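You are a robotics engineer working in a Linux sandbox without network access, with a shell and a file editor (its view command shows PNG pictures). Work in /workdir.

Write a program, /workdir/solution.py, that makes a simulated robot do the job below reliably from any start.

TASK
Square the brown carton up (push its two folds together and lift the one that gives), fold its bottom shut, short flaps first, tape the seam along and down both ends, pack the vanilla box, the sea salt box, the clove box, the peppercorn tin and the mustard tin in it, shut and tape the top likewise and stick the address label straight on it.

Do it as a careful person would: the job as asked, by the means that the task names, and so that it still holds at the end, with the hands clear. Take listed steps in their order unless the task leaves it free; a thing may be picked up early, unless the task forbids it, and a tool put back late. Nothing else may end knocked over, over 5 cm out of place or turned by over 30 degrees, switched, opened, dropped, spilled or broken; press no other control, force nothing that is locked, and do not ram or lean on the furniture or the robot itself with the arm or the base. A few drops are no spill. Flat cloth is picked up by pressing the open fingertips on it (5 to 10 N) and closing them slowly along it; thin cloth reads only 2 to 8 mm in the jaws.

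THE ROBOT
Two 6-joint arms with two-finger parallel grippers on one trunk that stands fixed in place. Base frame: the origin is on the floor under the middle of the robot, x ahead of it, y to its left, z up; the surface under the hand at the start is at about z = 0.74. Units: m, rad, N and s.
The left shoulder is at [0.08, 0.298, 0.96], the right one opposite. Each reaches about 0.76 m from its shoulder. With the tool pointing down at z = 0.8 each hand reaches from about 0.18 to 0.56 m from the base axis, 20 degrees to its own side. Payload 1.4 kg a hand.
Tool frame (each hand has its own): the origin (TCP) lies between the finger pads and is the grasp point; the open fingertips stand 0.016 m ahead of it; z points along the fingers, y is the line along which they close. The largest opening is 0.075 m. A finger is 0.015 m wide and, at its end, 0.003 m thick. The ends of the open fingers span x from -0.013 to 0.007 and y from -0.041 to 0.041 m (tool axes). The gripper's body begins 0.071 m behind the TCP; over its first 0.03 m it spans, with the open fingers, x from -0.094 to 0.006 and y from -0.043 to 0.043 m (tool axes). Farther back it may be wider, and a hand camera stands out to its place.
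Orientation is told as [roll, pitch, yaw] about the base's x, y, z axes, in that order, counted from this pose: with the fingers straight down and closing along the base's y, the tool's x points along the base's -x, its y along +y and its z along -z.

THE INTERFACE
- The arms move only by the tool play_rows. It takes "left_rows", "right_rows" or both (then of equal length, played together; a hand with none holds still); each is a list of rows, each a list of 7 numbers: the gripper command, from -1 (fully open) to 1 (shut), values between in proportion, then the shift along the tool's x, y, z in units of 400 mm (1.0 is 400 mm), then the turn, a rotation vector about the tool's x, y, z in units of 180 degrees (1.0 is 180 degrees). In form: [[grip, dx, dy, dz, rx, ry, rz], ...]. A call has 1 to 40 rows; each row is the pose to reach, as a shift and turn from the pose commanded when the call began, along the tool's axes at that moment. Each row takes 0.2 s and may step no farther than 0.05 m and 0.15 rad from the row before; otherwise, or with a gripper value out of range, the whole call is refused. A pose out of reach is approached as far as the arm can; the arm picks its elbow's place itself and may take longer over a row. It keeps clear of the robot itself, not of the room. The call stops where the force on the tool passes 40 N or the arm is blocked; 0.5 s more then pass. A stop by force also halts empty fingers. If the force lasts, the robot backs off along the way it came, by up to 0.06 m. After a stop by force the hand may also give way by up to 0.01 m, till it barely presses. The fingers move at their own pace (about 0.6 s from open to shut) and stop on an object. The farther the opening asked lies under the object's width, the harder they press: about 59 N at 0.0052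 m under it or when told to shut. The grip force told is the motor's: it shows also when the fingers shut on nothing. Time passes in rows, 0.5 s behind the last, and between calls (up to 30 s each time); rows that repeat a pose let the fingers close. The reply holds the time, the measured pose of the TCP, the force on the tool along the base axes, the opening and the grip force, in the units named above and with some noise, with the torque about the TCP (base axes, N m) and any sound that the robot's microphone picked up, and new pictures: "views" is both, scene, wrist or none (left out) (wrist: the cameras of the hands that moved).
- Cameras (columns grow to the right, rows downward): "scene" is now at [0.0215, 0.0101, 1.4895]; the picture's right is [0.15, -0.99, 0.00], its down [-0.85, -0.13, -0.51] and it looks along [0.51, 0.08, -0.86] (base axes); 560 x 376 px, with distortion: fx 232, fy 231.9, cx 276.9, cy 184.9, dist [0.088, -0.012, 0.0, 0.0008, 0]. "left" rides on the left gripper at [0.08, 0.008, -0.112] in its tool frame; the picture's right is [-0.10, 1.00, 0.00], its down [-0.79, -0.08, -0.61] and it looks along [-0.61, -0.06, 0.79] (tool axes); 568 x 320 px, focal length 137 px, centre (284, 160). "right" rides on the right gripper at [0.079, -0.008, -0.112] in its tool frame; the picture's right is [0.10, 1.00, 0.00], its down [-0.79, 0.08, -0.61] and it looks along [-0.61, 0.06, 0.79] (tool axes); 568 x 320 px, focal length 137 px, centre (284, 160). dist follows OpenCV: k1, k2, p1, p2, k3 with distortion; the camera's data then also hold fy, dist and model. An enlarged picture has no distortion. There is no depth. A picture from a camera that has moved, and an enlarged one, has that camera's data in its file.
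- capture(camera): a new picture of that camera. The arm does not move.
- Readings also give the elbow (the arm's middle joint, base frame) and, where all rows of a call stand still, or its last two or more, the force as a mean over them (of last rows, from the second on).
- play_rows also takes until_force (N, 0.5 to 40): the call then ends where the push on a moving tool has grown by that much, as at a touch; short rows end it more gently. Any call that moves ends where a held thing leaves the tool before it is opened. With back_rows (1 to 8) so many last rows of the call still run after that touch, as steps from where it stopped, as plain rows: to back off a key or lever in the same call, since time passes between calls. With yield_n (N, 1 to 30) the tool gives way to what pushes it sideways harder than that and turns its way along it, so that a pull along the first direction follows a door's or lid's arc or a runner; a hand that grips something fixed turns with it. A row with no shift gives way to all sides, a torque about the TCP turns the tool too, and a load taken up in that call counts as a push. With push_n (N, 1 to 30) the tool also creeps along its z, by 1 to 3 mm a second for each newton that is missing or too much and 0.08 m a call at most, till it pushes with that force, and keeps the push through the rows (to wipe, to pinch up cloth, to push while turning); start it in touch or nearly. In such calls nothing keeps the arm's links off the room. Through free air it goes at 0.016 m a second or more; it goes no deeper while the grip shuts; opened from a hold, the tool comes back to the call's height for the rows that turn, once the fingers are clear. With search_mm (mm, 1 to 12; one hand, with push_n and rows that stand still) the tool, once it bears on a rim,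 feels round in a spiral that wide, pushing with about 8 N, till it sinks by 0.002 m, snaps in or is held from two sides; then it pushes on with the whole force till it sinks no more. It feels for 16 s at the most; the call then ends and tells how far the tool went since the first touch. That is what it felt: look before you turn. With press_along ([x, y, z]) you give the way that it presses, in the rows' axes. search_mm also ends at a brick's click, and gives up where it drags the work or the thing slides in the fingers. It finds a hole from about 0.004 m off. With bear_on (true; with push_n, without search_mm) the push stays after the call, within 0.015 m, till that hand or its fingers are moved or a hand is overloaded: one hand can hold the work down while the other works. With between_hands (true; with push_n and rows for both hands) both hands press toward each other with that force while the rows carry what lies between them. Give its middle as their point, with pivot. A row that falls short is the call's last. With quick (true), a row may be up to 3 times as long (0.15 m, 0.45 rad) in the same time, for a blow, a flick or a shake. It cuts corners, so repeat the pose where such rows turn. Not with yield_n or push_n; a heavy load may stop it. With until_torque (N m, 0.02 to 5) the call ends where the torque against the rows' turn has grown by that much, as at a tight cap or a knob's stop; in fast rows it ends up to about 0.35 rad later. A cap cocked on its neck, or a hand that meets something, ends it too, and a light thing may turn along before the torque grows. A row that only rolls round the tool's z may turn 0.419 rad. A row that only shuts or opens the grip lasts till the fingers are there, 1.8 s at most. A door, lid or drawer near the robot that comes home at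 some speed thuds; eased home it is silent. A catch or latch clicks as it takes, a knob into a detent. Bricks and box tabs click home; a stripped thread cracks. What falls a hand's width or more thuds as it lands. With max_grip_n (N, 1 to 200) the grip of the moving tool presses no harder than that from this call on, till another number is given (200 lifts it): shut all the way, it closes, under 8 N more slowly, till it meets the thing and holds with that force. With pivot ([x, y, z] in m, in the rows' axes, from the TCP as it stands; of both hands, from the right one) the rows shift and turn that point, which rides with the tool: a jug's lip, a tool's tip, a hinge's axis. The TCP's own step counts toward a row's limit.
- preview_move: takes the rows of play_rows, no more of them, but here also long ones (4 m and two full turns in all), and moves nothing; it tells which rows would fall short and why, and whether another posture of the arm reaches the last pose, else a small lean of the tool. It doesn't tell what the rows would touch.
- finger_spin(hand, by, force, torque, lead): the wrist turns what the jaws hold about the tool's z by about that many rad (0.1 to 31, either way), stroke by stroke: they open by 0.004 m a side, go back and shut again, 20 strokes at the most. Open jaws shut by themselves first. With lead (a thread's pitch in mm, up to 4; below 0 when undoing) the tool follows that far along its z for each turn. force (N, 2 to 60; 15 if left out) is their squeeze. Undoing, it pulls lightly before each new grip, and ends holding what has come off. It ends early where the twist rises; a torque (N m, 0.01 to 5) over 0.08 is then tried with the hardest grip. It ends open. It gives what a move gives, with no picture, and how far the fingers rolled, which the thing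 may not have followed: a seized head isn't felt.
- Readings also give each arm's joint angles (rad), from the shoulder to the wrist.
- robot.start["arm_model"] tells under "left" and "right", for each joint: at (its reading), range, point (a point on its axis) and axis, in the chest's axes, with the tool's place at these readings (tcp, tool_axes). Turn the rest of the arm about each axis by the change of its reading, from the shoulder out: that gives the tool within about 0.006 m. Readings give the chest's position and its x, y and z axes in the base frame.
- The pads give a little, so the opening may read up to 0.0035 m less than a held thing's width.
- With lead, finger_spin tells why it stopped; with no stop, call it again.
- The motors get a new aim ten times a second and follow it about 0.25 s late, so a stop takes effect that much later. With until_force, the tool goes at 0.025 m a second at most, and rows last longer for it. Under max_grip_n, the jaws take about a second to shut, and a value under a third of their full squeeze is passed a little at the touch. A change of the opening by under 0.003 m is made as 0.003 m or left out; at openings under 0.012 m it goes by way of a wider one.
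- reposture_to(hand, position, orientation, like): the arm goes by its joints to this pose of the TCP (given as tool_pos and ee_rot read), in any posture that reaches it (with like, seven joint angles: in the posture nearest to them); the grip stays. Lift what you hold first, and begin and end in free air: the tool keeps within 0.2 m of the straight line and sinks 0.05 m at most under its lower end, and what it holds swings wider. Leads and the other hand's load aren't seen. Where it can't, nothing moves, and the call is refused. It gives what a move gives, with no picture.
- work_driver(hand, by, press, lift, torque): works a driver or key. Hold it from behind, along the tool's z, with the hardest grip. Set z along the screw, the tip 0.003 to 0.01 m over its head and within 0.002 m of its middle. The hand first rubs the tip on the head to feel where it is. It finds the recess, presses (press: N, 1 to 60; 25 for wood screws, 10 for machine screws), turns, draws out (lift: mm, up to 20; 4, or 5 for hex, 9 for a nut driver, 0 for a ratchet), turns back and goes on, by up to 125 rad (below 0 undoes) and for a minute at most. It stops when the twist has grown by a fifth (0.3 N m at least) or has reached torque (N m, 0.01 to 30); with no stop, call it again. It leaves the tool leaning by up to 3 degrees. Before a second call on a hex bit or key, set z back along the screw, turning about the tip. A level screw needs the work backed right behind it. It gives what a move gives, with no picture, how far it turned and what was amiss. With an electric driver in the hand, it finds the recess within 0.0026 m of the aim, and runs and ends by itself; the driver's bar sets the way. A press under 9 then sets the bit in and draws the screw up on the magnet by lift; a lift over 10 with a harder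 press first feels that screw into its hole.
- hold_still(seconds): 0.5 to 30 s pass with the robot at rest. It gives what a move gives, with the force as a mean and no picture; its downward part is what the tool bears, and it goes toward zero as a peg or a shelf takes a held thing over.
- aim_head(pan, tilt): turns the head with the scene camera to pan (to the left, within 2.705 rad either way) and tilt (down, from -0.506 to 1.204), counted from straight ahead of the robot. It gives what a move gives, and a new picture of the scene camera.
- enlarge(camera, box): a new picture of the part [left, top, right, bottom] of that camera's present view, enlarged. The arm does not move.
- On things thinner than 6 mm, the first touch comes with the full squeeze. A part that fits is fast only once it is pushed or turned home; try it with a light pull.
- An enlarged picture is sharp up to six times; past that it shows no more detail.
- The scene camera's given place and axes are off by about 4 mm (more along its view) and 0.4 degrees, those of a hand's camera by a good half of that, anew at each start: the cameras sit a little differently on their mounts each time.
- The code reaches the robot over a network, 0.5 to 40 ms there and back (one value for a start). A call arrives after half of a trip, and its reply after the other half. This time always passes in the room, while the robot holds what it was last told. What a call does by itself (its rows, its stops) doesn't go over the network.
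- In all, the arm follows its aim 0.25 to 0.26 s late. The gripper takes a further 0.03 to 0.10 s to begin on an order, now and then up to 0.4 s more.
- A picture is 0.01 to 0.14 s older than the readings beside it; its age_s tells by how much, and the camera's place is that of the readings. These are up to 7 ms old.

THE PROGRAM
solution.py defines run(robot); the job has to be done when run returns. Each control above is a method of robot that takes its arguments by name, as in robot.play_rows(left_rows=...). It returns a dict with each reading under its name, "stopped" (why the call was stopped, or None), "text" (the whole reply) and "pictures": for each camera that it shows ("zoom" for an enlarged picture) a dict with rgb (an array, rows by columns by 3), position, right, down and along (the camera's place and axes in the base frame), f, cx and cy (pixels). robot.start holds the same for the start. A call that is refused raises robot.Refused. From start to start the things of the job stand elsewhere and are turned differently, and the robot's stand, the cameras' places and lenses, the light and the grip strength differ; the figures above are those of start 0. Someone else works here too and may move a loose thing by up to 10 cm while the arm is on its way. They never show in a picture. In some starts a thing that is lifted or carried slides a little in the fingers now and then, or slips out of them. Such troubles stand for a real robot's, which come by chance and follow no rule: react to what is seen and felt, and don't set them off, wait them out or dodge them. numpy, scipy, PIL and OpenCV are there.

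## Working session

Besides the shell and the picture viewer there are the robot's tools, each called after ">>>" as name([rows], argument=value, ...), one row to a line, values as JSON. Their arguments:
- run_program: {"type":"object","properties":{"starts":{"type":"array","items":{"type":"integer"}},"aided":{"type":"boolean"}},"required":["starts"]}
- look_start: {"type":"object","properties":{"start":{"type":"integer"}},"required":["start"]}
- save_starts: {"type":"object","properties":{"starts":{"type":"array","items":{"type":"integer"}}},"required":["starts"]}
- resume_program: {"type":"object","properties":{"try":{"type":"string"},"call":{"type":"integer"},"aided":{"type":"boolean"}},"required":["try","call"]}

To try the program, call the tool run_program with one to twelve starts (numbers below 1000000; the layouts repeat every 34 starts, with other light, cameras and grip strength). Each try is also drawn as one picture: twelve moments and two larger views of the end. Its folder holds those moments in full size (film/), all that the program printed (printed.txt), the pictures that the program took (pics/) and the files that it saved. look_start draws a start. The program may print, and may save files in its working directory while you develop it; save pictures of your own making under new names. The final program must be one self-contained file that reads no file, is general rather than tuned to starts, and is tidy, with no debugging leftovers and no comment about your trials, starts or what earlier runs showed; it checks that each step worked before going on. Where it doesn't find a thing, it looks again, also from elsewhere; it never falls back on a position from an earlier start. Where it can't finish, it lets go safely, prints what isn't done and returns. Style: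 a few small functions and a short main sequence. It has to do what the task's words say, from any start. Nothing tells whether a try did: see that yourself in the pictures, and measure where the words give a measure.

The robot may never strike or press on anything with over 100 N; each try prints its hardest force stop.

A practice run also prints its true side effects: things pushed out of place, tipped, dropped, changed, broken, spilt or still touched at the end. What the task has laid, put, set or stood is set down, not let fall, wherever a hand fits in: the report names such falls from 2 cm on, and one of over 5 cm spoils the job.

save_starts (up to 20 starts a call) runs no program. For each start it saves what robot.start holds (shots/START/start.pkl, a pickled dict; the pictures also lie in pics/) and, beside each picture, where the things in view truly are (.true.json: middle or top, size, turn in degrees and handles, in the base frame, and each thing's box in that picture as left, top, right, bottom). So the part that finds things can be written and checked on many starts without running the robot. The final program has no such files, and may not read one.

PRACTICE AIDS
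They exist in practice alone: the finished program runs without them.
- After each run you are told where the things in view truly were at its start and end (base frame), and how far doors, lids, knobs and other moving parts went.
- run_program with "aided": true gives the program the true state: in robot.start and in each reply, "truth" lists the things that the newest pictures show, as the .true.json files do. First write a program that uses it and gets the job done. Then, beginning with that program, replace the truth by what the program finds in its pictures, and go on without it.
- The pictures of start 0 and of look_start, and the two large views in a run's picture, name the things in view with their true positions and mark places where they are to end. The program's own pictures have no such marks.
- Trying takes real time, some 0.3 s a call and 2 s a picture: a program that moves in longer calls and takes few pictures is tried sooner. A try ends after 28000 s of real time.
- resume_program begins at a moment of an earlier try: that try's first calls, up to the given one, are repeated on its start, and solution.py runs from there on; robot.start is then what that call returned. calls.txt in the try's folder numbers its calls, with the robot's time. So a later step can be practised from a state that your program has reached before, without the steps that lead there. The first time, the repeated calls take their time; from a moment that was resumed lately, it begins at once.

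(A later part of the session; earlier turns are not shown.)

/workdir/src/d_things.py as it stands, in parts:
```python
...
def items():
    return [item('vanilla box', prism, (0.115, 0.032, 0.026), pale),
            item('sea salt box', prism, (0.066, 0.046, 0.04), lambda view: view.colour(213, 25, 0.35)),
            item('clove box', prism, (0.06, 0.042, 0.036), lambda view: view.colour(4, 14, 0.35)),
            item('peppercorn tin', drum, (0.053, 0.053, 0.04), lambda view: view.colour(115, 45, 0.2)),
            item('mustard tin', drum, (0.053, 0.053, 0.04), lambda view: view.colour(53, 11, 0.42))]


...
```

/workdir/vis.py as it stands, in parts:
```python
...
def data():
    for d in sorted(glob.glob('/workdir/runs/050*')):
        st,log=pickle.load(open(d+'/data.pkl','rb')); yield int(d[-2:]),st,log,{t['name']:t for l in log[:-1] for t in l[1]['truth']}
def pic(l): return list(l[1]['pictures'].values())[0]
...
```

```bash
cd /workdir && for f in src/x_pack.py src/x_top.py src/x_label.py src/e7.py src/e8.py src/e9.py src/e10.py src/e11.py src/e12.py src/e13.py src/e14.py src/e15.py src/e16.py src/e17.py dry.py m.sh maps.py; do echo "#### $f"; cat $f; done
```

```text
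#### src/x_pack.py
TABLE = .74
class Thing:
    def __init__(self, name, size, centre, yaw):
        self.name, self.size, self.centre, self.yaw = name, np.array(size, float), np.array(centre, float), yaw
        self.round = name.endswith('tin')
    def box(self): return block(self.centre, rz(self.yaw), self.size)
def grid(*axes): return np.stack(np.meshgrid(*axes, indexing='ij'), -1).reshape(-1, len(axes))
def rate(hand, tcp, R, opening, boxes, enough=.015):
    """tcp (n, k, 3), R (n, k, 3, 3): paths; score of each"""
    q, margin = inverse(hand.base, tcp, R); margin = margin.min(1)
    score = np.full(len(q), -np.inf); ok = margin > .02; room = np.zeros(len(q))
    if ok.any():
        room[ok] = clearance(hand, q[ok], opening, boxes).min(1)
        score[ok] = 100*np.minimum(room[ok], enough) + 200*np.minimum(room[ok] - .004, 0) + 2*np.minimum(margin[ok], .25)
    return score, q, room, margin
def grip(thing, side, lean):
    G = rz(side) @ ry(-lean) @ DOWN
    return G, V(0, 0, max(thing.size[2]/2 - .008, .023 - thing.size[2]/2)), thing.size[1 - side//90]
def take_options(hand, thing, side, lean, boxes, slack):
    G, tcp, width = grip(thing, side, lean)
    g = grid(np.arange(0, 360, 10) if thing.round else (0, 180), [0] if thing.round else slack, slack)
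    frames = rz(thing.yaw + g[:, 0] + g[:, 1]) @ turn(rz(side) @ X, g[:, 2]*DEG); R = frames @ G
    p = thing.centre + tcp + np.abs(np.sin(g[:, 2:]*DEG))*.01*Z
    path = np.stack([p + .03*Z - .04*R[:, :, 2], p], 1)
    score, q, room, margin = rate(hand, path, R[:, None], min(OPEN, width + .03), boxes)
    score -= ((g[:, 1:]/14)**2).sum(1) + 60*max(0, width - .05)
    i = score.argmax(); return score[i], q[i], (g[i], room[i].round(3), margin[i].round(2))
def slot_options(hand, thing, side, lean, entry, final, F, boxes):
    G, tcp, width = grip(thing, side, lean)
    g = grid((-100, -90, -80, 80, 90, 100) if thing.round else (-90, 90), (-12, -6, 0, 6, 12), np.arange(-18, 19, 6), (0, 15, 30))
    frames = F @ rx(g[:, 1]) @ ry(g[:, 2]) @ rz(g[:, 0] - side*thing.round)
    t = np.array([1, .7, .4, .15, .02, 0, .15]); across = unit(np.cross(entry - hand.base, Z))
    rest = np.array([entry]*5 + [final]*2) + (np.abs(frames[:, 2]) @ thing.size/2)[:, None, None]*Z
    R = turn(across, g[:, 3:]*t**2*DEG) @ frames[:, None]
    path = rest + .19*t[:, None]*Z + R @ tcp
    score, q, room, margin = rate(hand, path, R @ G, width + .008, boxes)
    score -= ((g[:, 1:3]/25)**2).sum(1) + g[:, 3]/200
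    i = score.argmax(); return score[i], q[i], (g[i], room[i].round(3), margin[i].round(2))
SLOTS = {'peppercorn tin': ((-.02, -.05), (-.033, -.071)), 'mustard tin': ((-.02, .005), (-.033, -.015)), 'sea salt box': ((-.025, .057), (-.033, .052)),
         'clove box': ((.033, -.048), (.034, -.068)), 'vanilla box': ((.034, .032), (.036, .032))}
def things(b):
    if not hasattr(b, 'things'): b.things = {}
    for n in SLOTS:
        t = b.robot.truth.get(n)
        if t: b.things[n] = Thing(n, t['size'], t['centre'], t['yaw'])
    return b.things
def plan_pack(b, name, C, F, P):
    th = things(b)[name]; others = [t.box() for n, t in b.things.items() if n != name]; best = []
    for h in b.hands:
        for lean in range(-40, 51, 10):
            a = take_options(h, th, 0, lean, P + others, [0])
            if a[0] == -np.inf: continue
            c = slot_options(h, th, 0, lean, *[V(*(C + F @ V(*xy, 0))[:2], TABLE + .008) for xy in SLOTS[name]], F, P[:-1])
            best.append((a[0] + c[0], h, lean, a, c))
    if not best: return None
    s, h, lean, a, c = max(best, key=lambda x: x[0]); print(name, h.side, 'lean', lean, 'score %.1f' % s, a[2], c[2])
    return (h, lean, a[1], c[1]) if s > -5 else None
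def outline(thing, G, tcp):
    return np.column_stack([(grid(*[(-1, 0, 1)]*3)*thing.size/2 - tcp) @ G, np.full(27, .002)])
def pack(b, name, spread=(0, 0, 0, 0)):
    C, F, P = cart(b); plan = plan_pack(b, name, C, F, P)
    if not plan: return print('no plan', name)
    h, lean, take, put = plan; th = b.things[name]; G, tcp, width = grip(th, 0, lean); h.tip = np.zeros(3)
    boxes = P + [t.box() for n, t in b.things.items()]
    travel(b, h, *h.pose(take[0]), boxes, min(OPEN, width + .03)); b.settle(h)
    b.move({h: [way(*h.pose(take[1])), way(opening=0, rows=4)]}, .08); print(' width', h.width)
    b.move({h: way(*h.pose(take[0]))}, .1); h.load = outline(th, G, tcp)
    boxes = P + [t.box() for n, t in b.things.items() if n != name]
    travel(b, h, *h.pose(put[0]), boxes); b.settle(h)
    b.move({h: [way(q=q) for q in put[1:6]]}, .08); show(b, hs=h.side[0].upper()); snap(b, 'in_' + name[:3], C + .05*Z, .15); t = b.robot.truth.get(name, {}); print('  held', t.get('centre'), t.get('tilt'))
    h.load = np.zeros((0, 4))
    b.move({h: [way(opening=width + .008, rows=3)] + [way(q=q) for q in put[[6, 2, 1, 0]]]}, .12)
    cap(b, 'w_' + name[:3], h.side); t = b.robot.truth.get(name, {}); print('  laid', (F.T @ (V(*t['centre']) - C)).round(3) if t else None, t.get('tilt'), tr(b)[:32])
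def rest(b, h, P):
    h.tip = np.zeros(3); travel(b, h, V(.3, .33*h.sign, 1.05), att(0, 45, 0), P)
def spread(b, end=56, r=.06):
    L, R = b.hands; C, F, P = cart(b)
    def at(h, th, off=.005): return C + F @ V(0, h.sign*(.105 + r*np.sin(th*DEG) - off*np.cos(th*DEG)), .047 + r*np.cos(th*DEG) + off*np.sin(th*DEG))
    A = F @ att(0, 25, 0)
    for h in b.hands:
        h.tip = V(0, 0, .016); travel(b, h, at(h, 0, .025) + .035*Z, A, P, 0)
    b.settle(L, R)
    b.move({h: [way(at(h, 0, .025))] + [way(at(h, t), push=F @ V(0, h.sign*np.cos(t*DEG), -np.sin(t*DEG))*min(2, t/10)) for t in np.arange(0, end + 1, 8)] for h in b.hands}, .06); print('in', tr(b))
    b.robot.hold_still(seconds=10)
    b.move({h: [way(at(h, t), push=(0, 0, 0)) for t in np.arange(end, 10, -10)] + [way(at(h, 10) + .04*Z)] for h in b.hands}, .1); snap(b, 'spread', C + .05*Z)
#### src/x_top.py
def armgap(b, ql=None, qr=None):
    L, R = b.hands; (a, ra), (c, rc) = arm_spheres(L, L.q if ql is None else ql, L.opening), arm_spheres(R, R.q if qr is None else qr, R.opening)
    return (np.linalg.norm(a[:, None] - c[None], axis=-1) - ra[:, None] - rc[None]).min()
def top_flaps(b, hold=30, yl=.088):
    L, R = b.hands; C, F, P = cart(b); L.tip = V(.004, 0, .016); R.tip = V(0, 0, .016)
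    def at(h, th, off=None, y=0):
        r = np.interp(th, [0, 30, 90], [.062, .064, .056])
        if off is None: off = np.interp(th, [0, 45, 90], [.008, .004, .002]) if h is L else .003
        return C + F @ V(h.sign*(.075 - r*np.sin(th*DEG) + off*np.cos(th*DEG)), yl if h is L else 0, .0505 + r*np.cos(th*DEG) + off*np.sin(th*DEG))
    A = lambda h, t: F @ att(0, np.interp(t, [10, 55], [48, 60]), 0) if h is R else att(-85, 62, 0)
    def arc(h, a, c): return [way(at(h, t), A(h, t), push=min(t/4, 5)*(F @ V(-h.sign*np.cos(t*DEG), 0, -np.sin(t*DEG)*min(1, t/60)))) for t in np.arange(a, c + 1, 8.5)]
    plug = lambda z, x=-.04, **k: way(C + F @ V(x, 0, .05 + z), F @ att(0, 25, 0), **k)
    w = plug(.06, -.02); travel(b, R, w['p'], w['R'], P, OPEN); travel(b, L, at(L, 0, .035), A(L, 0), P, 0); b.settle(L, R); cap(b, 'wplug', 'right')
    b.move({R: [plug(.022, -.02), plug(.018), plug(-.012, push=(0, 0, -4))]}, .05); show(b, hs='R'); snap(b, 'plug', C + .05*Z, .15)
    b.track({L: arc(L, 5, 48)}); print('gap %.3f' % armgap(b)); snap(b, 'far', C + .05*Z, .15)
    b.move({R: [plug(.012, push=(0, 0, 0)), plug(.04, -.035), plug(.1, -.035)]}, .08); print(tr(b))
    b.track({L: arc(L, 56, 90)}); print(tr(b))
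    R.tip = V(.004, 0, .016)
    b.move({R: [way(C + F @ V(-.11, 0, .16), A(R, 0)), way(at(R, 0, .025))]}, .12); b.settle(R)
    b.track({R: arc(R, 5, 90)})
    b.move({h: way(push=(0, 0, -6.5)) for h in b.hands}); print('gap %.3f' % armgap(b))
    snap(b, 'long', C)
    b.robot.hold_still(seconds=hold)
    b.move({h: [way(at(h, t), push=(0, 0, 0)) for t in (80, 65, 50)] + [way(C + F @ V(.06*h.sign, 0, .14))] for h in b.hands}, .1); print('  out', tr(b))
#### src/x_label.py
def zoom(b, name, cam, P, r):
    c = b.robot.capture(camera=cam)['pictures'][cam] if cam != 'scene' else b.scene
    p = b.robot.enlarge(camera=cam, box=boxat(c, P, r))['pictures']['zoom']; savepic(name, p); return p
def lab(b):
    t = b.robot.truth.get('address label'); return t and {k: t[k] for k in ('centre', 'size', 'yaw', 'tilt', 'foot_top_z')}
def pinch(b, centre, yaw, a=45):
    L, R = b.hands; C, F, P = cart(b); G = rz(yaw); R.tip = V(-.003, 0, .016); A = G @ att(0, 90 - a, -90)
    T = centre + G @ V(-.041, 0, 0); P = P + [block(centre + G @ V(.026, 0, -.0375), G, (.118, .12, .075)), block(V(.483, -.492, .769), rz(4), (.307, .125, .058))]
    travel(b, R, T + G @ V(-.04, 0, .005), A, P, .05); b.settle(R); cap(b, 'w0', 'right')
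    b.move({R: way(T)}, .05); b.settle(R); show(b, hs='R'); snap(b, 'p0', T, .08)
    b.move({R: way(opening=0, rows=5)}); snap(b, 'p1', T, .08); print(lab(b))
    b.move({R: way(T + G @ V(-.03, 0, .01))}, .04); snap(b, 'p2', T, .1); print(lab(b)); show(b, hs='R')
    b.move({R: way(T + G @ V(-.06, 0, .11))}, .06); snap(b, 'p3', T + .07*Z, .1); print(lab(b)); cap(b, 'w1', 'right')
def stick(b, free=.09, a=25, x=-.033):
    L, R = b.hands; C, F, P = cart(b); top = lambda x, y, z: C + F @ V(x, y, .0535 + z); A = F @ att(-90, 90 - a, -90)
    hold = lambda t: top(x, -.057 + free*np.cos(t*DEG), .005 + free*np.sin(t*DEG))
    R.load = np.array([[-.003 + s, 0, .016 + l, .02] for s in (-.025, .025) for l in (.03, .08)])
    travel(b, R, hold(45) + .03*Z, A, P); b.settle(R); print(lab(b)); snap(b, 'l0', top(0, 0, 0), .13); print(lab(b))
    b.move({R: [way(hold(t)) for t in (40, 30, 20, 10, 0)]}, .04); R.load = np.zeros((0, 4)); show(b, hs='R'); snap(b, 'l1', top(0, 0, 0), .13); print(lab(b))
    L.tip = V(0, 0, .016); B = att(-103, 56, 0)
    travel(b, L, top(x, -.04, .04), B, P, .02); b.settle(L)
    b.move({L: [way(top(x, -.04, .003)), way(push=(0, 0, -9), rows=3)]}, .05); print('gap', armgap(b)); zoom(b, 'l2', 'left', top(x, 0, 0), .1); print(lab(b))
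    checkpoint(b, 'pressed')
    n = A[:, 1]*np.sign(A[2, 1])
    b.move({R: [way(hold(0) + .01*n, opening=.02, rows=4), way(hold(0) + .01*n + F @ V(0, .05, 0))]}, .04); show(b, hs='R'); zoom(b, 'l3', 'left', top(x, 0, 0), .1); print(lab(b))
    b.move({R: way(hold(0) + F @ V(-.06, .07, .07))}); rest(b, R, P)
    snap(b, 'l4', top(0, 0, 0), .13)
    b.move({L: way(top(x, .05, .003))}, .04); b.move({L: [way(push=(0, 0, 0)), way(top(x + .03, .05, .08))]}); snap(b, 'l5', top(0, 0, 0), .13); print(lab(b))
    zoom(b, 'l6', 'left', top(x, 0, 0), .1)
#### src/e7.py
def run(robot):
    b = restore(robot, 29, 'short'); L, R = b.hands
    long_flaps(b)
    b.move({R: [way((.36, -.14, 1.06), att(40, 55, 0)), way((.33, -.3, 1.08), att(0, 50, 0))]})
    snap(b, 'a1', V(.42, 0, .9))
    checkpoint(b, 'long')
    hold_flaps(b)
    snap(b, 'a2', V(.45, -.45, .76))
    checkpoint(b, 'held')
#### src/e8.py
def run(robot):
    b = restore(robot, 31, 'held'); L, R = b.hands; b.gun = dict(centre=[.494, -.498, .769], yaw=5); b.C, b.F, b.P = C, F, P = cart(b)
    gun_carry(b, R, -.075, ry(-18) @ DOWN, (.38, -.46), 55, lift=.05)
    snap(b, 'a0', V(.42, -.42, .76))
    G = ry(-8) @ DOWN @ rz(180)
    gun_carry(b, R, -.052, G, None, 0, lift=.1)
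    R.tip = R.tip + G.T @ GUN_ROLLER; b.G = G
    q = R.solve(C + F @ V(0, -.17, .06), F @ gun_axes(-35) @ G)[0]
    b.move({R: way(q=q)}, .12); b.settle(R); show(b)
    snap(b, 'a1', V(.42, -.2, .95), .2); cap(b, 'a2', 'right'); cap(b, 'a3', 'left'); print(gun_truth(b))
    checkpoint(b, 'gun')
#### src/e9.py
def run(robot):
    b = restore(robot, 39, 'gun'); L, R = b.hands
    b.C, b.F, P = C, F, P = cart(b); at, go = taper(b)
    go('b0', at(-.14, -.05, -5), at(-.1205, -.05, -5), at(-.1205, -.05, -5, 8), at(-.1205, -.05, -5, 8, rows=3))
    go('b1', at(-.1205, -.006, -5, 8))
    go('b2', at(-.1205, .0, -5, 2), at(-.115, .02, -5, 0), at(-.095, .02, -5), at(-.095, .012, -5, 0, -7))
    go('b3', at(-.02, .012, 5, 0, -7), pic=True); print(tr(b))
    top = lambda x, y, z: C + F @ V(x, y, .054 + z)
    b.move({L: [way(push=(0, 0, 0)), way(top(0, .08, .03))]}, .05)
    A = att(-92, 50, 0)
    b.move({L: [way(top(.06, .06, .05), A, opening=.02), way(top(.053, .01, .025))]}, .12); b.settle(L)
    b.move({L: [way(top(.053, .01, .003)), way(push=(0, 0, -14))]}, .05); show(b, hs='L')
    checkpoint(b, 'half')
    go('b4', at(.04, .012, 20, 0, -7), at(.102, .012, 45, 0, -7), pic=True); print(tr(b))
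    go('b5', at(.105, .012, 45, 0, 0), at(.128, .012, 52), at(.132, -.012, 55)); print(tr(b))
    checkpoint(b, 'over')
    b.move({R: [at(.1205, -.012, 55), at(.1205, -.012, 55, -8)], L: [way(), way(push=F @ V(0, 6, -14))]}, .03); go('b6', way()); print(tr(b))
    go('b7', at(.1205, -.05, 55, -8), pic=True); print(tr(b))
    for d in (45, 38, 30, 22):
        if go('c%d' % d, at(.1205, -.05, d, -8), v=.03): break
    b.move({R: [way(push=(0, 0, 0)), at(.15, -.04, 30)], L: way(push=(0, 0, -10))}, .04)
    go('e', at(.15, .05, 20), at(-.1, .08, -10), v=.1); snap(b, 'd', C, .13)
    checkpoint(b, 'cut')
#### src/e10.py
def run(robot):
    b = restore(robot, 39, 'spun'); L, R = b.hands
    spin(b, (.465, 0), 65, True)
    long_flaps(b)
    b.move({R: way((.33, -.3, 1.08), att(0, 50, 0))})
    hold_flaps(b); b.gun = dict(centre=[.494, -.498, .769], yaw=5)
    fetch_gun(b)
    checkpoint(b, 'gun')
    tape(b)
#### src/e11.py
def run(robot):
    b = restore(robot, 41, 'cut'); L, R = b.hands
    at, go = taper(b); go('z', at(-.135, .046, 5), v=.1)
    gun_down(b, (.38, -.46), 55)
    b.move({L: [way(push=(0, 0, 0)), way(L.pose()[0] + .06*Z)]}, .08)
    b.move({R: way(q=R.solve(V(.33, -.3, 1.05), att(0, 50, 0))[0])})
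    snap(b, 'a0', V(.46, 0, .88))
    spin(b, (.45, 0), 38, True)
    spin(b, (.43, 0), -6, False)
    checkpoint(b, 'back')
    roll_over(b, (.43, 0), .8185, tag='t1', off=(0, 0.0))
    checkpoint(b, 't1')
    roll_over(b, (.42, .02), .794, tag='t2', lift=.88)
    checkpoint(b, 't2')
#### src/e12.py
def run(robot):
    b = restore(robot, 43, 'spread'); L, R = b.hands
    SLOTS['mustard tin'] = SLOTS['sea salt box']
    for n in ('peppercorn tin', 'mustard tin'): pack(b, n)
    checkpoint(b, 'packed')
    short_flaps(b, end=146, hold=15, start=-25); snap(b, "short")
    checkpoint(b, 'short')
#### src/e13.py
def run(robot):
    b = restore(robot, 44, 'short'); L, R = b.hands
    spin(b, (.45, 0), 48, False, dz=.03)
    spin(b, (.465, 0), 65, True, dz=.03)
    checkpoint(b, 'spun')
    top_flaps(b)
    b.move({R: way((.33, -.3, 1.08), att(0, 50, 0))})
    hold_flaps(b)
    checkpoint(b, 'held')
#### src/e14.py
def run(robot):
    b = restore(robot, 45, 'held'); L, R = b.hands
    b.gun = dict(centre=[.382, -.463, .769], yaw=55)
    fetch_gun(b, False)
    checkpoint(b, 'gun')
    tape(b)
    at, go = taper(b); go('z', at(-.135, .046, 5), v=.1)
    gun_down(b, (.38, -.46), 55)
    b.move({L: [way(push=(0, 0, 0)), way(L.pose()[0] + .06*Z)]}, .08)
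    gun_carry(b, R, -.075, ry(-18) @ DOWN, (.494, -.498), 5, lift=.05)
    for h in b.hands: rest(b, h, cart(b)[2])
    snap(b, 'a0', V(.46, 0, .82), .13)
    checkpoint(b, 'taped')
#### src/e15.py
def run(robot):
    b = restore(robot, 47, 'label'); L, R = b.hands
    stick(b)
#### src/e16.py
CAM = {h: (V(.08, .008*s, -.112), np.array([[-.1*s, 1, 0], [-.79, -.08*s, -.61], [-.61, -.06*s, .79]]).T) for h, s in (('left', 1), ('right', -1))}
def run(robot):
    b = begin(robot); L, R = b.hands; t = b.robot.truth['brown carton inside']; F = rz(t['yaw'] + 90)
    C = V(*t['top'][:2], .745) + F @ V(.045, -.075, 0); corners = C + grid((-.126, .126), (-.18, .18), [0]) @ F.T
    P = [block(V(.7, 0, .72), np.eye(3), (1.2, 2, .22)), block(V(.85, 0, .9), np.eye(3), (.4, .7, .4))]
    rng = np.random.default_rng(1); log = []
    for h in (R, L): h.tip = np.zeros(3); travel(b, h, V(.25, .45*h.sign, 1.1), att(30*h.sign, 45, 0), P)
    log.append(('scene', b.robot.capture(camera='scene'), None))
    log.append(('zoom', b.robot.enlarge(camera='scene', box=boxat(b.scene, C, .2)), None))
    for h in b.hands:
        n = 20000; q = LOW + .1 + rng.random((n, 6))*(HIGH - LOW - .2); q[:, 0] = -h.sign*rng.uniform(-.4, 1.1, n); q[:, 1] = rng.uniform(-.6, 1.2, n)
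        p, A = forward(h.base, q)[:2]; cp = p + A @ CAM[h.side][0]; cR = A @ CAM[h.side][1]
        v = (corners[None] - cp[:, None]) @ cR; u = 137*v[..., :2]/v[..., 2:]
        ok = (v[..., 2] > .05).all(1) & (np.abs(u[..., 0]) < 260).all(1) & (np.abs(u[..., 1]) < 150).all(1) & (u[..., 1] < 40).all(1) & (np.linalg.norm(cp - C, axis=1) < .42) & (cp[:, 2] > .92) & (A[:, 2, 2] < -.3)
        q = q[ok]; q = q[clearance(h, q, OPEN, P) > .03]; print(h.side, len(q))
        pick = [q[0]]
        for k in range(13): pick.append(q[np.linalg.norm(q[:, None] - np.array(pick)[None], axis=-1).min(1).argmax()])
        for k, x in enumerate(pick + pick[:2][::-1]):
            try: travel(b, h, *h.pose(x), P, speed=.35)
            except Failed as e: print(e); continue
            log.append((h.side, b.robot.capture(camera=h.side), h.command.copy()))
        travel(b, h, V(.25, .45*h.sign, 1.1), att(30*h.sign, 45, 0), P)
    pickle.dump((C, F, log), open('cal.pkl', 'wb'))
#### src/e17.py
CAM = {h: (V(.08, .008*s, -.112), np.array([[-.1*s, 1, 0], [-.79, -.08*s, -.61], [-.61, -.06*s, .79]]).T) for h, s in (('left', 1), ('right', -1))}
def region(c, pts):
    u = project(c, pts); lo, hi = u.min(0), u.max(0); m = (lo + hi)/2; k = max((hi - lo)/V(560, 376))/2*V(560, 376)
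    m = np.clip(m, k, V(560, 376) - k); return [int(v) for v in np.r_[np.maximum(m - k, 0), np.minimum(m + k, (560, 376))]]
def run(robot):
    b = begin(robot); L, R = b.hands; t = b.robot.truth['brown carton inside']; F = rz(t['yaw'] + 90)
    C = V(*t['top'][:2], .745) + F @ V(.045, -.075, 0); corners = C + grid((-.126, .126), (-.18, .18), [0]) @ F.T
    P = [block(V(.7, 0, .72), np.eye(3), (1.2, 2, .22)), block(V(.86, 0, .9), np.eye(3), (.4, .7, .4))]
    rng = np.random.default_rng(1); log = []
    def park(h): h.tip = np.zeros(3); travel(b, h, V(.25, .45*h.sign, 1.1), att(30*h.sign, 45, 0), P, OPEN)
    def keep(tag, r): log.append((tag, {k: r[k] for k in ('pictures', 'truth') if k in r}, [h.q.copy() for h in b.hands])); return r
    for h in (R, L): park(h)
    s = keep('scene', b.robot.aim_head(pan=0, tilt=1.0))['pictures']['scene']
    for tag, pts in (('items', grid((.2, .76), (-.15, .6), [.76])), ('tools', grid((.25, .85), (-.68, -.1), [.76])), ('carton', C + 1.25*(corners - C))):
        keep(tag, b.robot.enlarge(camera='scene', box=region(s, pts)))
    for h in b.hands if FULL else ():
        n = 40000; q = LOW + .1 + rng.random((n, 6))*(HIGH - LOW - .2); q[:, 0] = -h.sign*rng.uniform(-.4, 1.1, n); q[:, 1] = rng.uniform(-.6, 1.2, n)
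        p, A = forward(h.base, q)[:2]; cp = p + A @ CAM[h.side][0]; cR = A @ CAM[h.side][1]
        v = (corners[None] - cp[:, None]) @ cR; u = 137*v[..., :2]/v[..., 2:]
        ok = (v[..., 2] > .05).all(1) & (np.abs(u[..., 0]) < 260).all(1) & (np.abs(u[..., 1]) < 145).all(1) & (u[..., 1] < 40).all(1) & (np.linalg.norm(cp - C, axis=1) < .42) & (cp[:, 2] > .92) & (A[:, 2, 2] < -.4)
        q = q[ok][np.argsort(np.linalg.norm((cp[ok] - C)*V(1, 1, .5), axis=1))[:150]]; q = q[clearance(h, q, OPEN, P) > .03]
        pick = [q[0]]
        for k in range(5): pick.append(q[np.linalg.norm(q[:, None] - np.array(pick)[None], axis=-1).min(1).argmax()])
        for x in sorted(pick, key=lambda q: q[5]):
            try: travel(b, h, *h.pose(x), P, speed=.3)
            except Failed as e: print(e); continue
            keep(h.side, b.robot.capture(camera=h.side))
        park(h)
    if FULL:
        psi = t['yaw'] + 90; psi1 = psi - np.clip(psi, -30, 30); C1 = C + V(0, .03, 0); force = FORCE
        place = lambda h, t, z=.007: C + t*(C1 - C) + rz(psi + t*(psi1 - psi)) @ rz(-psi/2 - psi1/2) @ V(-.03*(C[0] > .42), .095*h.sign, z); A = {}
        for h in b.hands:
            h.tip = V(0, 0, .016); Rs, g = attitudes(-h.sign*np.arange(0, 91, 15), range(10, 51, 10), [0]); pts = np.array([place(h, t) for t in (0, 1)])
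            sc = rate(h, pts[None] - (Rs @ h.tip)[:, None], Rs[:, None], 0, [block(C + .3*Z - .1*h.sign*Y + .015*Y, np.eye(3), (1, .23, .6))], .03)[0] - g[:, 1]/100; A[h] = Rs[sc.argmax()]
        def at(h, t, z=.007, f=0, **k): return way(place(h, t, z), A[h], push=-f*Z, **k)
        for h in b.hands: h.tip = V(0, 0, .016); w = at(h, 0, .05); travel(b, h, w['p'], w['R'], [table_box()], 0)
        b.settle(L, R); b.move({h: [at(h, 0), at(h, 0, f=force, rows=3)] for h in b.hands}, .06); p0 = [h.pose()[0] for h in b.hands]
        b.move({h: [at(h, t, f=force) for t in np.linspace(0, 1, 5)[1:]] for h in b.hands}, .06); p1 = [h.pose()[0] for h in b.hands]
        b.move({h: [at(h, 1), at(h, 1, .05)] for h in b.hands}, .06)
        for h in b.hands: park(h)
        keep('after', b.robot.enlarge(camera='scene', box=region(s, C + 1.25*(corners - C)))); t = b.robot.truth['brown carton inside']; C2 = V(*t['top'][:2], .745) + rz(t['yaw'] + 90) @ V(.045, -.075, 0)
        ang = lambda p: np.degrees(np.arctan2(-(p[0] - p[1])[0], (p[0] - p[1])[1]))
        print('want %.0f hands %.0f got %.0f' % (psi1 - psi, ang(p1) - ang(p0), t['yaw'] + 90 - psi), ((sum(p1) - sum(p0))*500).round(0)[:2], ((C2 - C)*1e3).round(0)[:2], wall(b))
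    pickle.dump((b.robot.start, log), open('data.pkl', 'wb'))
FULL, FORCE = True, 5
#### dry.py
"""dry.py START | RUN:NAME  -- runs solution.py on an ideal robot without contact"""
import sys,pickle,os,glob,runpy,numpy as np,json
from scipy.spatial.transform import Rotation as Rot
from maps import truth
os.makedirs('/workdir/dry',exist_ok=True)
i=int(sys.argv[1]); st=pickle.load(open('/workdir/shots/%d/start.pkl'%i,'rb')); st['truth']=list(truth(i).values())
G=runpy.run_path('/workdir/solution.py'); os.chdir('/workdir/dry')
D=np.diag([-1.,1,-1])
class Fake:
    class Refused(Exception): pass
    def __init__(s): s.start=st; s.st=dict(st); s.t=0
    def sync(s,b):
        for h in b.hands:
            p,R=G['forward'](h.base,h.command)[:2]; s.put(h.side,p,R)
    def put(s,side,p,R): s.st[side+'_tool_pos']=p.tolist(); s.st[side+'_ee_rot']=Rot.from_matrix(R@D).as_euler('xyz').tolist()
    def reply(s,**k): s.st['clock']=s.t; return dict(s.st,stopped=None,text='',**k)
    def play_rows(s,left_rows=None,right_rows=None,**k):
        for side,rows in (('left',left_rows),('right',right_rows)):
            if rows is None: continue
            r=np.array(rows); assert 0<len(r)<=40 and np.abs(r).max()<=1,r
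            z=np.vstack([np.zeros(7),r]); assert (np.linalg.norm(np.diff(z[:,1:4],axis=0),axis=1)*.4).max()<.05
            Q=Rot.from_rotvec(z[:,4:]*np.pi); assert (Q[:-1].inv()*Q[1:]).magnitude().max()<.15
            p=np.array(s.st[side+'_tool_pos']); R=Rot.from_euler('xyz',s.st[side+'_ee_rot']).as_matrix()@D
            s.put(side,p+R@r[-1,1:4]*.4,R@Q[-1].as_matrix()); w=(1-r[-1,0])/2*.075; s.st[side+'_width']=w if w>.001 else float(os.environ.get('W',0))
        s.t+=len(r)*.2+.5; return s.reply()
    def hold_still(s,seconds): return s.reply()
    def capture(s,camera): return s.reply(pictures=st['pictures'])
    def aim_head(s,**k): return s.reply()
    def enlarge(s,camera,box): return s.reply(pictures={"zoom":st["pictures"][camera]})
f=Fake(); g=G['run'].__globals__
if 'restore' in g:
    old=g['restore']
    def new(robot,*a):
        b=old(robot,*a); f.sync(b)
        if hasattr(b,'truth_then'): f.st['truth']=list(b.truth_then.values())
        return b
    g['restore']=new
    if not os.environ.get('V'):
        g['tr']=lambda b:''; g['show']=lambda *a,**k:None
G['run'](f); print('DRY OK t=%.0f'%f.t)
#### m.sh
#!/bin/bash
cd /workdir; ./mk.sh a_motion.py b_space.py dev.py $(cd src; ls x_*.py) $1
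#### maps.py
from rect import *
import pickle
def truth(i):
    T={}
    for c in ['scene','right','left']:
        for t in json.load(open(f'shots/{i}/pics/000_{c}.true.json'))['things']: T[t['name']]=t
    return T
if __name__=='__main__':
  ims=[]
  for i in range(34):
    c=pickle.load(open(f'shots/{i}/start.pkl','rb'))['pictures']['scene']; T=truth(i)
    res=.004
    im=rect(c,V(0,0,.74),V(0,-1,0),V(1,0,0),(-.6,.6),(.1,.9),res=res,grid=0); im=(255*(im/255)**.7).astype('u1')
    px=lambda p:np.stack([(-p[...,1]+.6)/res,(.9-p[...,0])/res],-1).round().astype(np.int32)
    def box(c,s,y,col):
        a=y*np.pi/180;u=V(np.cos(a),np.sin(a));v=V(-u[1],u[0])
        cv2.polylines(im,[px(np.array([V(*c[:2])+u*s[0]/2*i+v*s[1]/2*j for i,j in((1,1),(1,-1),(-1,-1),(-1,1))]))],True,col)
    for n,t in T.items():
        if ('box' in n or 'tin' in n or 'gun' in n): box(t['centre'],t['size'],t['yaw'],(0,255,255))
    t=T['address label'];a=t['yaw']*np.pi/180; box(V(*t['centre'][:2])+.026*V(-np.sin(a),np.cos(a)),(.12,.118),t['yaw'],(255,0,255))
    t=T['brown carton inside'];a=t['yaw']*np.pi/180; box(V(*t['top'][:2])+.045*V(-np.sin(a),np.cos(a))+.075*V(np.cos(a),np.sin(a)),(.36,.252),t['yaw'],(255,255,0))
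    cv2.circle(im,tuple(px(V(.42,0))),2,(255,0,0),-1); cv2.putText(im,str(i),(3,16),0,.6,(255,255,0),2)
    ims.append(im)
  ims+=[0*im]*2
  Image.fromarray(np.vstack([np.hstack(ims[6*k:6*k+6]) for k in range(6)])).save('pics/a.png')
```

```bash
cd /workdir && sed -i 's/    for a,b in view.project(edges(solids))\*k:/    for a,b in (view.project(edges(solids))*k if len(solids) else []):/' vis.py && time python t.py
```

```text
35 tab [ 0.2 -0.6  0.6] lf [0.69 0.1  4.96] [0.27 0.47] | carton [10.5  0.4 -0.5] 0.74 0.72 8.5s
36 tab [ 0.34 -0.65  0.54] lf [ 0.74  0.1  -4.68] [0.33 0.84] | carton [ 0.7  2.1 -1.1] 0.68 0.49 7.0s
37 tab [ 0.24 -0.65  0.53] lf [ 0.64 -0.13 -5.53] [0.3  0.77] | carton [ 0.4 -1.9 -0.6] 0.77 0.95 7.4s
39 tab [ 0.29 -0.6   0.59] lf [0.75 0.05 4.87] [0.34 0.87] | carton [ 7.8 -5.8 -0.7] 0.64 0.56 7.5s
41 tab [ 0.23 -0.7   0.49] lf [ 0.69  0.05 14.02] [0.34 0.77] | carton [-6.4 -4.   0.2] 0.75 0.55 7.8s
44 tab [ 0.19 -0.55  0.65] lf [ 0.68  0.11 -8.24] [0.31 0.75] | carton [2.4 1.7 0.3] 0.73 0.52 7.9s
48 tab [ 0.33 -0.75  0.44] lf [ 0.81 -0.08  8.52] [0.33 0.92] | carton [-5.8 -0.3 -0.3] 0.67 0.84 7.1s
52 tab [ 0.19 -0.55  0.63] lf [  0.63   0.19 -10.25] [0.32 0.85] | carton [-7.2 -7.5  0.9] 0.83 0.59 8.2s
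53 tab [ 0.2  -0.6   0.59] lf [ 0.67  0.17 -3.77] [0.32 0.83] | carton [ 7.6 -3.9 -0. ] 0.83 0.77 7.9s
60 tab [ 0.28 -0.7   0.48] lf [ 0.71 -0.11  0.75] [0.38 0.82] | carton [-6.3 -1.  -0.3] 0.81 0.99 7.4s
61 tab [ 0.2  -0.74  0.44] lf [ 0.63 -0.11 -0.46] [0.34 0.83] | carton [3.  2.3 0.1] 0.82 0.98 7.5s
66 tab [ 0.25 -0.65  0.53] lf [0.66 0.03 0.04] [0.38 0.84] | carton [13.1 -4.8  0.3] 0.76 0.66 7.7s
tape gun mean [0.9 1.9 0.1] maxdev [7.1 4.3 1.4] score 0.37 met 0.3
address label mean [ -8.6 -17.8  -0.7] maxdev [ 85.7 238.9   4.8] score 0.55 met 0.32
mustard tin mean [0.8 0.3 0. ] maxdev [3.4 5.6 0. ] score 0.57 met 0.77
peppercorn tin mean [1.1 0.8 0. ] maxdev [4.4 7.1 0. ] score 0.82 met 0.8
clove box mean [ 2.   1.3 -1.2] maxdev [5.5 5.1 2.5] score 0.85 met 0.85
sea salt box mean [ 3.   2.  -0.6] maxdev [4.7 6.2 1.4] score 0.78 met 0.87
vanilla box mean [ 1.4  1.2 -0.2] maxdev [3.5 5.3 0.9] score 0.43 met 0.73
real	1m34.019s
user	1m31.030s
sys	0m0.490s
```

View /workdir/pics/a.png

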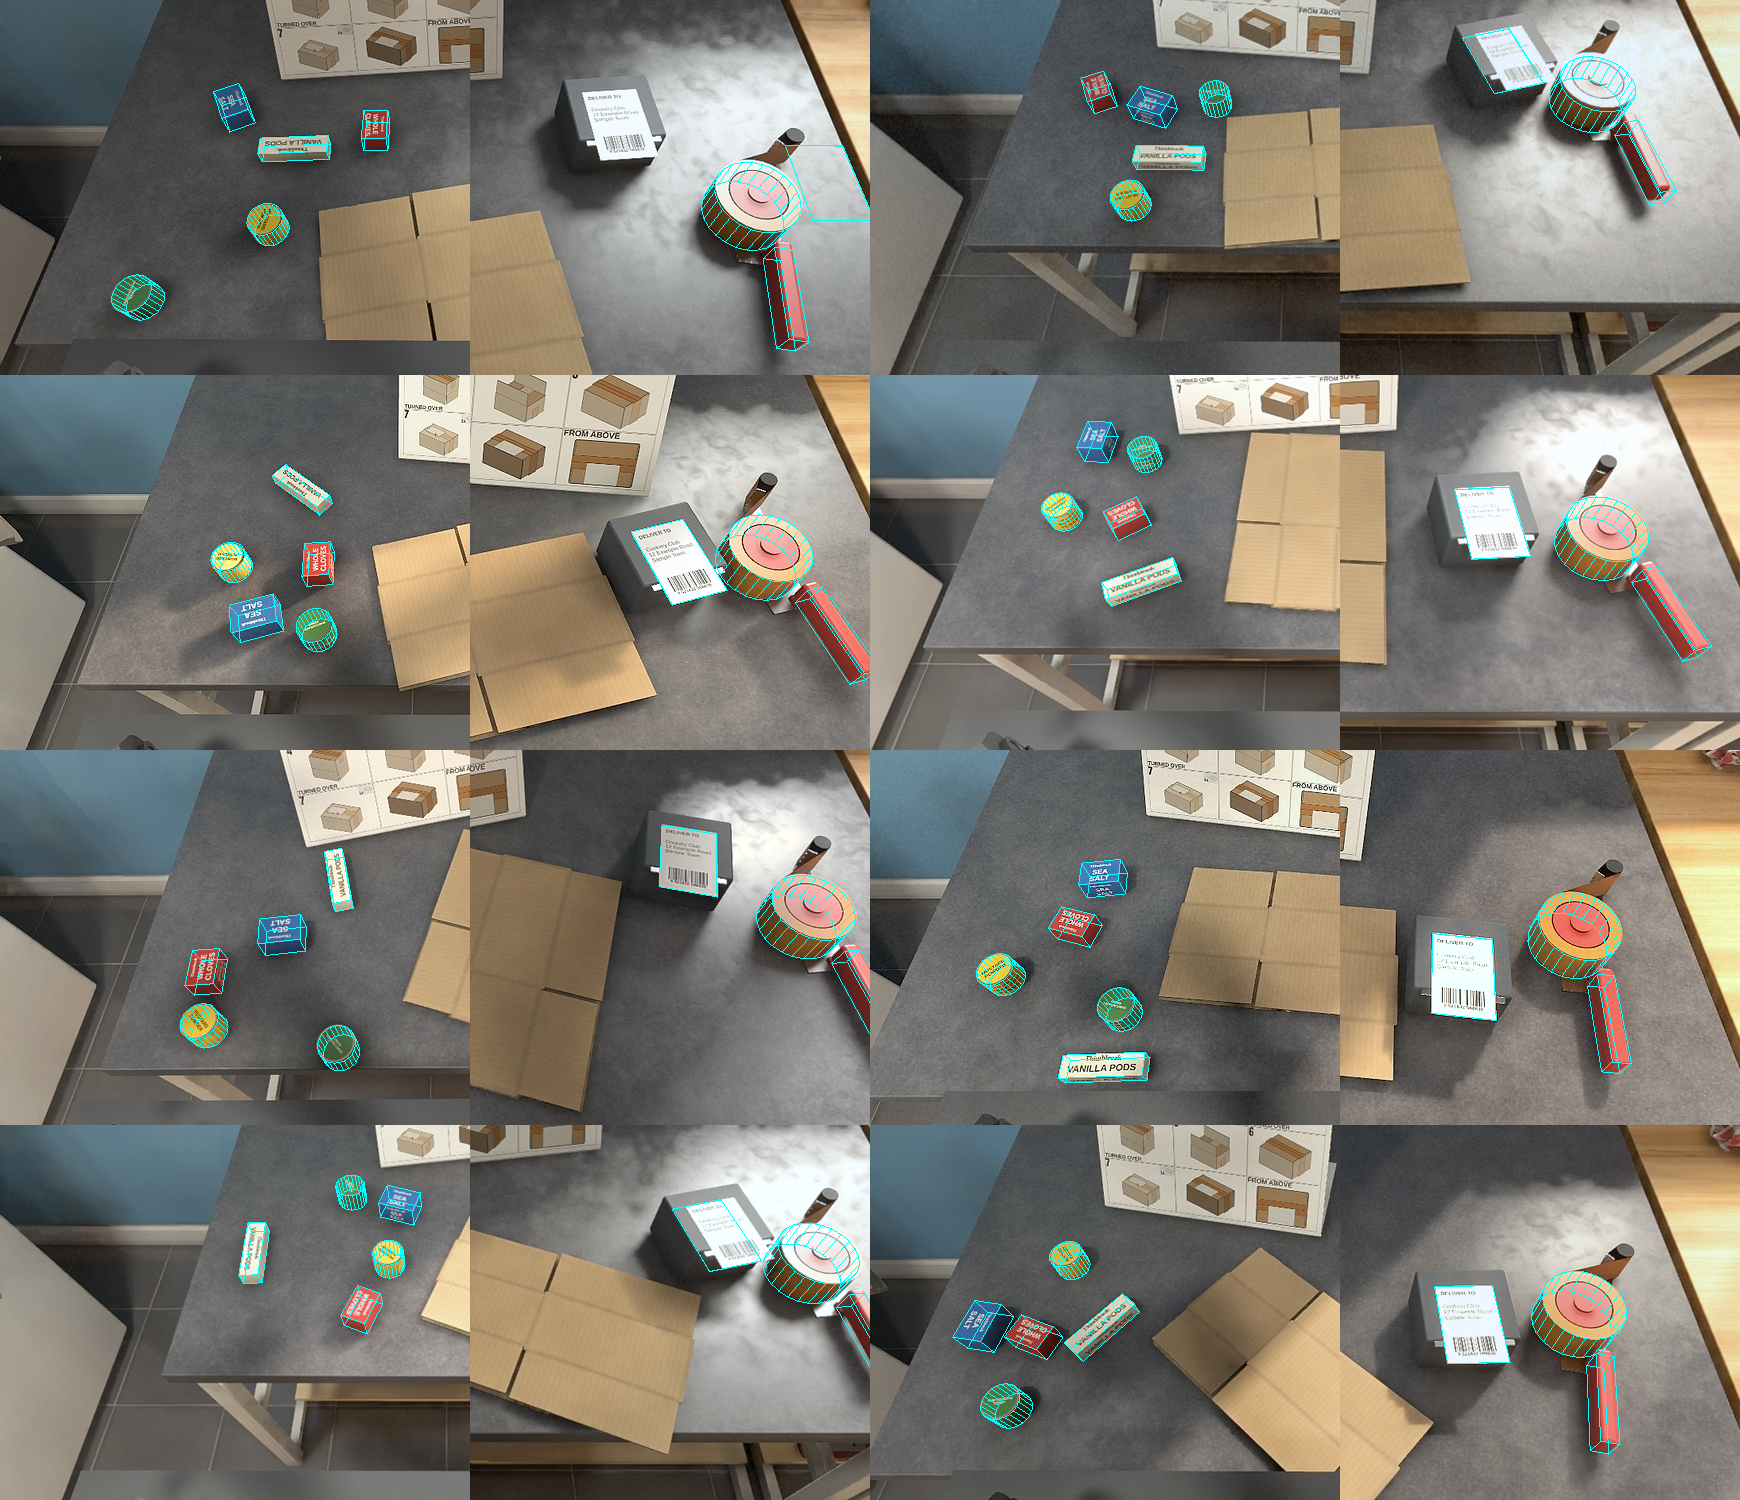

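```bash
cd /workdir && cat t2.py | head -70; python - <<'E'
from vis import *
n,st,log,T=next(data())
for l in log[:5]:
    p=pic(l); print(l[0],{k:(np.round(v,3).tolist() if k not in('rgb','model') and v is not None else None) for k,v in p.items()},p['rgb'].shape)
print([k for k in st]); print({k:v for k,v in T.items() if 'label' in k or 'gun' in k or 'leaf' in k or 'feed' in k})
E
grep -h STOP runs/050*/printed.txt | sort | uniq -c; grep -h -B1 -A1 "passed its" runs/050*/replies.txt | cut -c1-700 | head -8
```

```text
from vis0 import *
import glob
from maps import truth
S={}; gains=[]
def stats(c,T,full):
    u=project(full,grid(np.linspace(.35,.95,30),np.linspace(-.4,.4,30),[.74])); px=np.stack([at(full['rgb'][...,k].astype('f4'),u) for k in range(3)],-1); px=px[np.isfinite(px).all(1)]
    sat=(px.max(1)-px.min(1))/(px.max(1)+1); px=px[(px.max(1)<np.percentile(px.max(1),55))]; ref=np.median(px/px.mean(1,keepdims=True),0); gains.append([*ref,np.median(px)])
    hsv=cv2.cvtColor((c['rgb']/ref/255).astype('f4'),cv2.COLOR_RGB2HSV)
    for n,t in T.items():
        if n=='brown carton inside': F=rz(t['yaw']+90); b=block(V(*t['top'][:2],.745)+F@V(.045,-.075,0),F,(.2,.3,.005))
        elif 'size' in t and 'carton' not in n and 'gun' not in n: b=block(V(*t['centre']),rz(t['yaw']),np.array(t['size'])*.75+.001)
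        elif 'gun' in n:
            G=rz(t['yaw']); 
            for k,b in (('handle',block(V(*t['centre'])+G@V(-.0937,-.0173,0),G,(.09,.012,.015))),('hub',block(V(*t['centre'])+G@V(.035,.009,.025),G,(.04,.04,.001)))):
                m=paint(c,[prism(b)])>0
                if m.sum()>30: S.setdefault(k,[]).append(np.percentile(hsv[m]+V(30,0,0)-V(360,0,0)*(hsv[m][:,:1]>330),(25,50,75),0)-V(30,0,0))
            continue
        else: continue
        m=paint(c,[prism(b)])>0
        if m.sum()>30: S.setdefault(n,[]).append(np.percentile(hsv[m]-V(360,0,0)*(hsv[m][:,:1]>330),(25,50,75),0))
for d in sorted(glob.glob('runs/050*')):
    st,log=pickle.load(open(d+'/data.pkl','rb')); full=log[0][1]['pictures']['scene']
    for l in log[1:3]: stats(l[1]['pictures']['zoom'],{t['name']:t for t in l[1]['truth']},full)
for n,v in S.items():
    v=np.array(v); print(n.ljust(20),'H %.0f..%.0f (q %.0f..%.0f) S %.2f..%.2f (q %.2f..%.2f) V %.2f..%.2f (q %.2f)'%(v[:,1,0].min(),v[:,1,0].max(),v[:,0,0].min(),v[:,2,0].max(),v[:,1,1].min(),v[:,1,1].max(),v[:,0,1].min(),v[:,2,1].max(),v[:,1,2].min(),v[:,1,2].max(),v[:,0,2].min()))
print(np.array(gains)[::2].round(2).T)
import json
for d in sorted(glob.glob('runs/050*')):
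    st,log=pickle.load(open(d+'/data.pkl','rb')); T={t['name']:t for l in log[:4] for t in l[1]['truth']}; f,g,a=T.get('label feeder'),T.get('red tape gun'),T['address label']; print(int(d[-2:])%34,a['centre'][:2],a['yaw']+90,f and (rz(-a['yaw']-90)@(V(*f['centre'])-a['centre'])).round(3),g and (g['centre'][:2],g['yaw']))
scene {'position': [0.024, 0.0, 1.492], 'right': [0.001, -1.0, 0.0], 'down': [-0.841, -0.001, -0.54], 'along': [0.54, 0.001, -0.841], 'f': 204.7, 'cx': 276.9, 'cy': 184.9, 'fy': 204.7, 'dist': [0.088, -0.012, 0.0, 0.001, 0.0], 'model': None, 'age_s': 0.048, 'rgb': None} (376, 560, 3)
items {'position': [0.024, 0.0, 1.492], 'right': [0.001, -1.0, 0.0], 'down': [-0.841, -0.001, -0.54], 'along': [0.54, 0.001, -0.841], 'f': 513.9, 'cx': 444.9, 'cy': 153.5, 'age_s': 0.048, 'rgb': None} (375, 560, 3)
tools {'position': [0.024, 0.0, 1.492], 'right': [0.001, -1.0, 0.0], 'down': [-0.841, -0.001, -0.54], 'along': [0.54, 0.001, -0.841], 'f': 630.2, 'cx': -40.4, 'cy': 185.9, 'age_s': 0.035, 'rgb': None} (375, 560, 3)
carton {'position': [0.024, 0.0, 1.492], 'right': [0.001, -1.0, 0.0], 'down': [-0.841, -0.001, -0.54], 'along': [0.54, 0.001, -0.841], 'f': 734.6, 'cx': 262.6, 'cy': -4.2, 'age_s': 0.045, 'rgb': None} (375, 560, 3)
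left {'position': [0.454, 0.158, 1.05], 'right': [-0.91, 0.006, 0.414], 'down': [-0.009, 0.999, -0.034], 'along': [-0.414, -0.035, -0.91], 'f': 137.3, 'cx': 284.0, 'cy': 160.0, 'age_s': 0.028, 'rgb': None} (320, 568, 3)
['stopped', 'text', 'clock', 'left_tool_pos', 'left_ee_rot', 'left_wrist_force', 'left_torque', 'left_width', 'left_finger_force', 'left_joint angles', 'left_elbow', 'right_tool_pos', 'right_ee_rot', 'right_wrist_force', 'right_torque', 'right_width', 'right_finger_force', 'right_joint angles', 'right_elbow', 'chest position', 'chest axes', 'head pan, tilt', 'truth', 'pictures', 'arm_model']
{'address label': {'name': 'address label', 'centre': [0.55, -0.254, 0.815], 'size': [0.076, 0.114, 0.0], 'yaw': -85.0, 'tilt': 0, 'foot_top_z': [0.814, 0.816]}, 'red tape gun': {'name': 'red tape gun', 'centre': [0.416, -0.429, 0.769], 'size': [0.307, 0.125, 0.058], 'yaw': -9.0, 'tilt': 0, 'foot_top_z': [0.74, 0.798], 'handles': [[0.321, -0.432, 0.769]]}, 'label feeder': {'name': 'label feeder', 'centre': [0.576, -0.252, 0.777], 'size': [0.12, 0.118, 0.075], 'yaw': -85.0, 'tilt': 0, 'foot_top_z': [0.74, 0.815]}}
```

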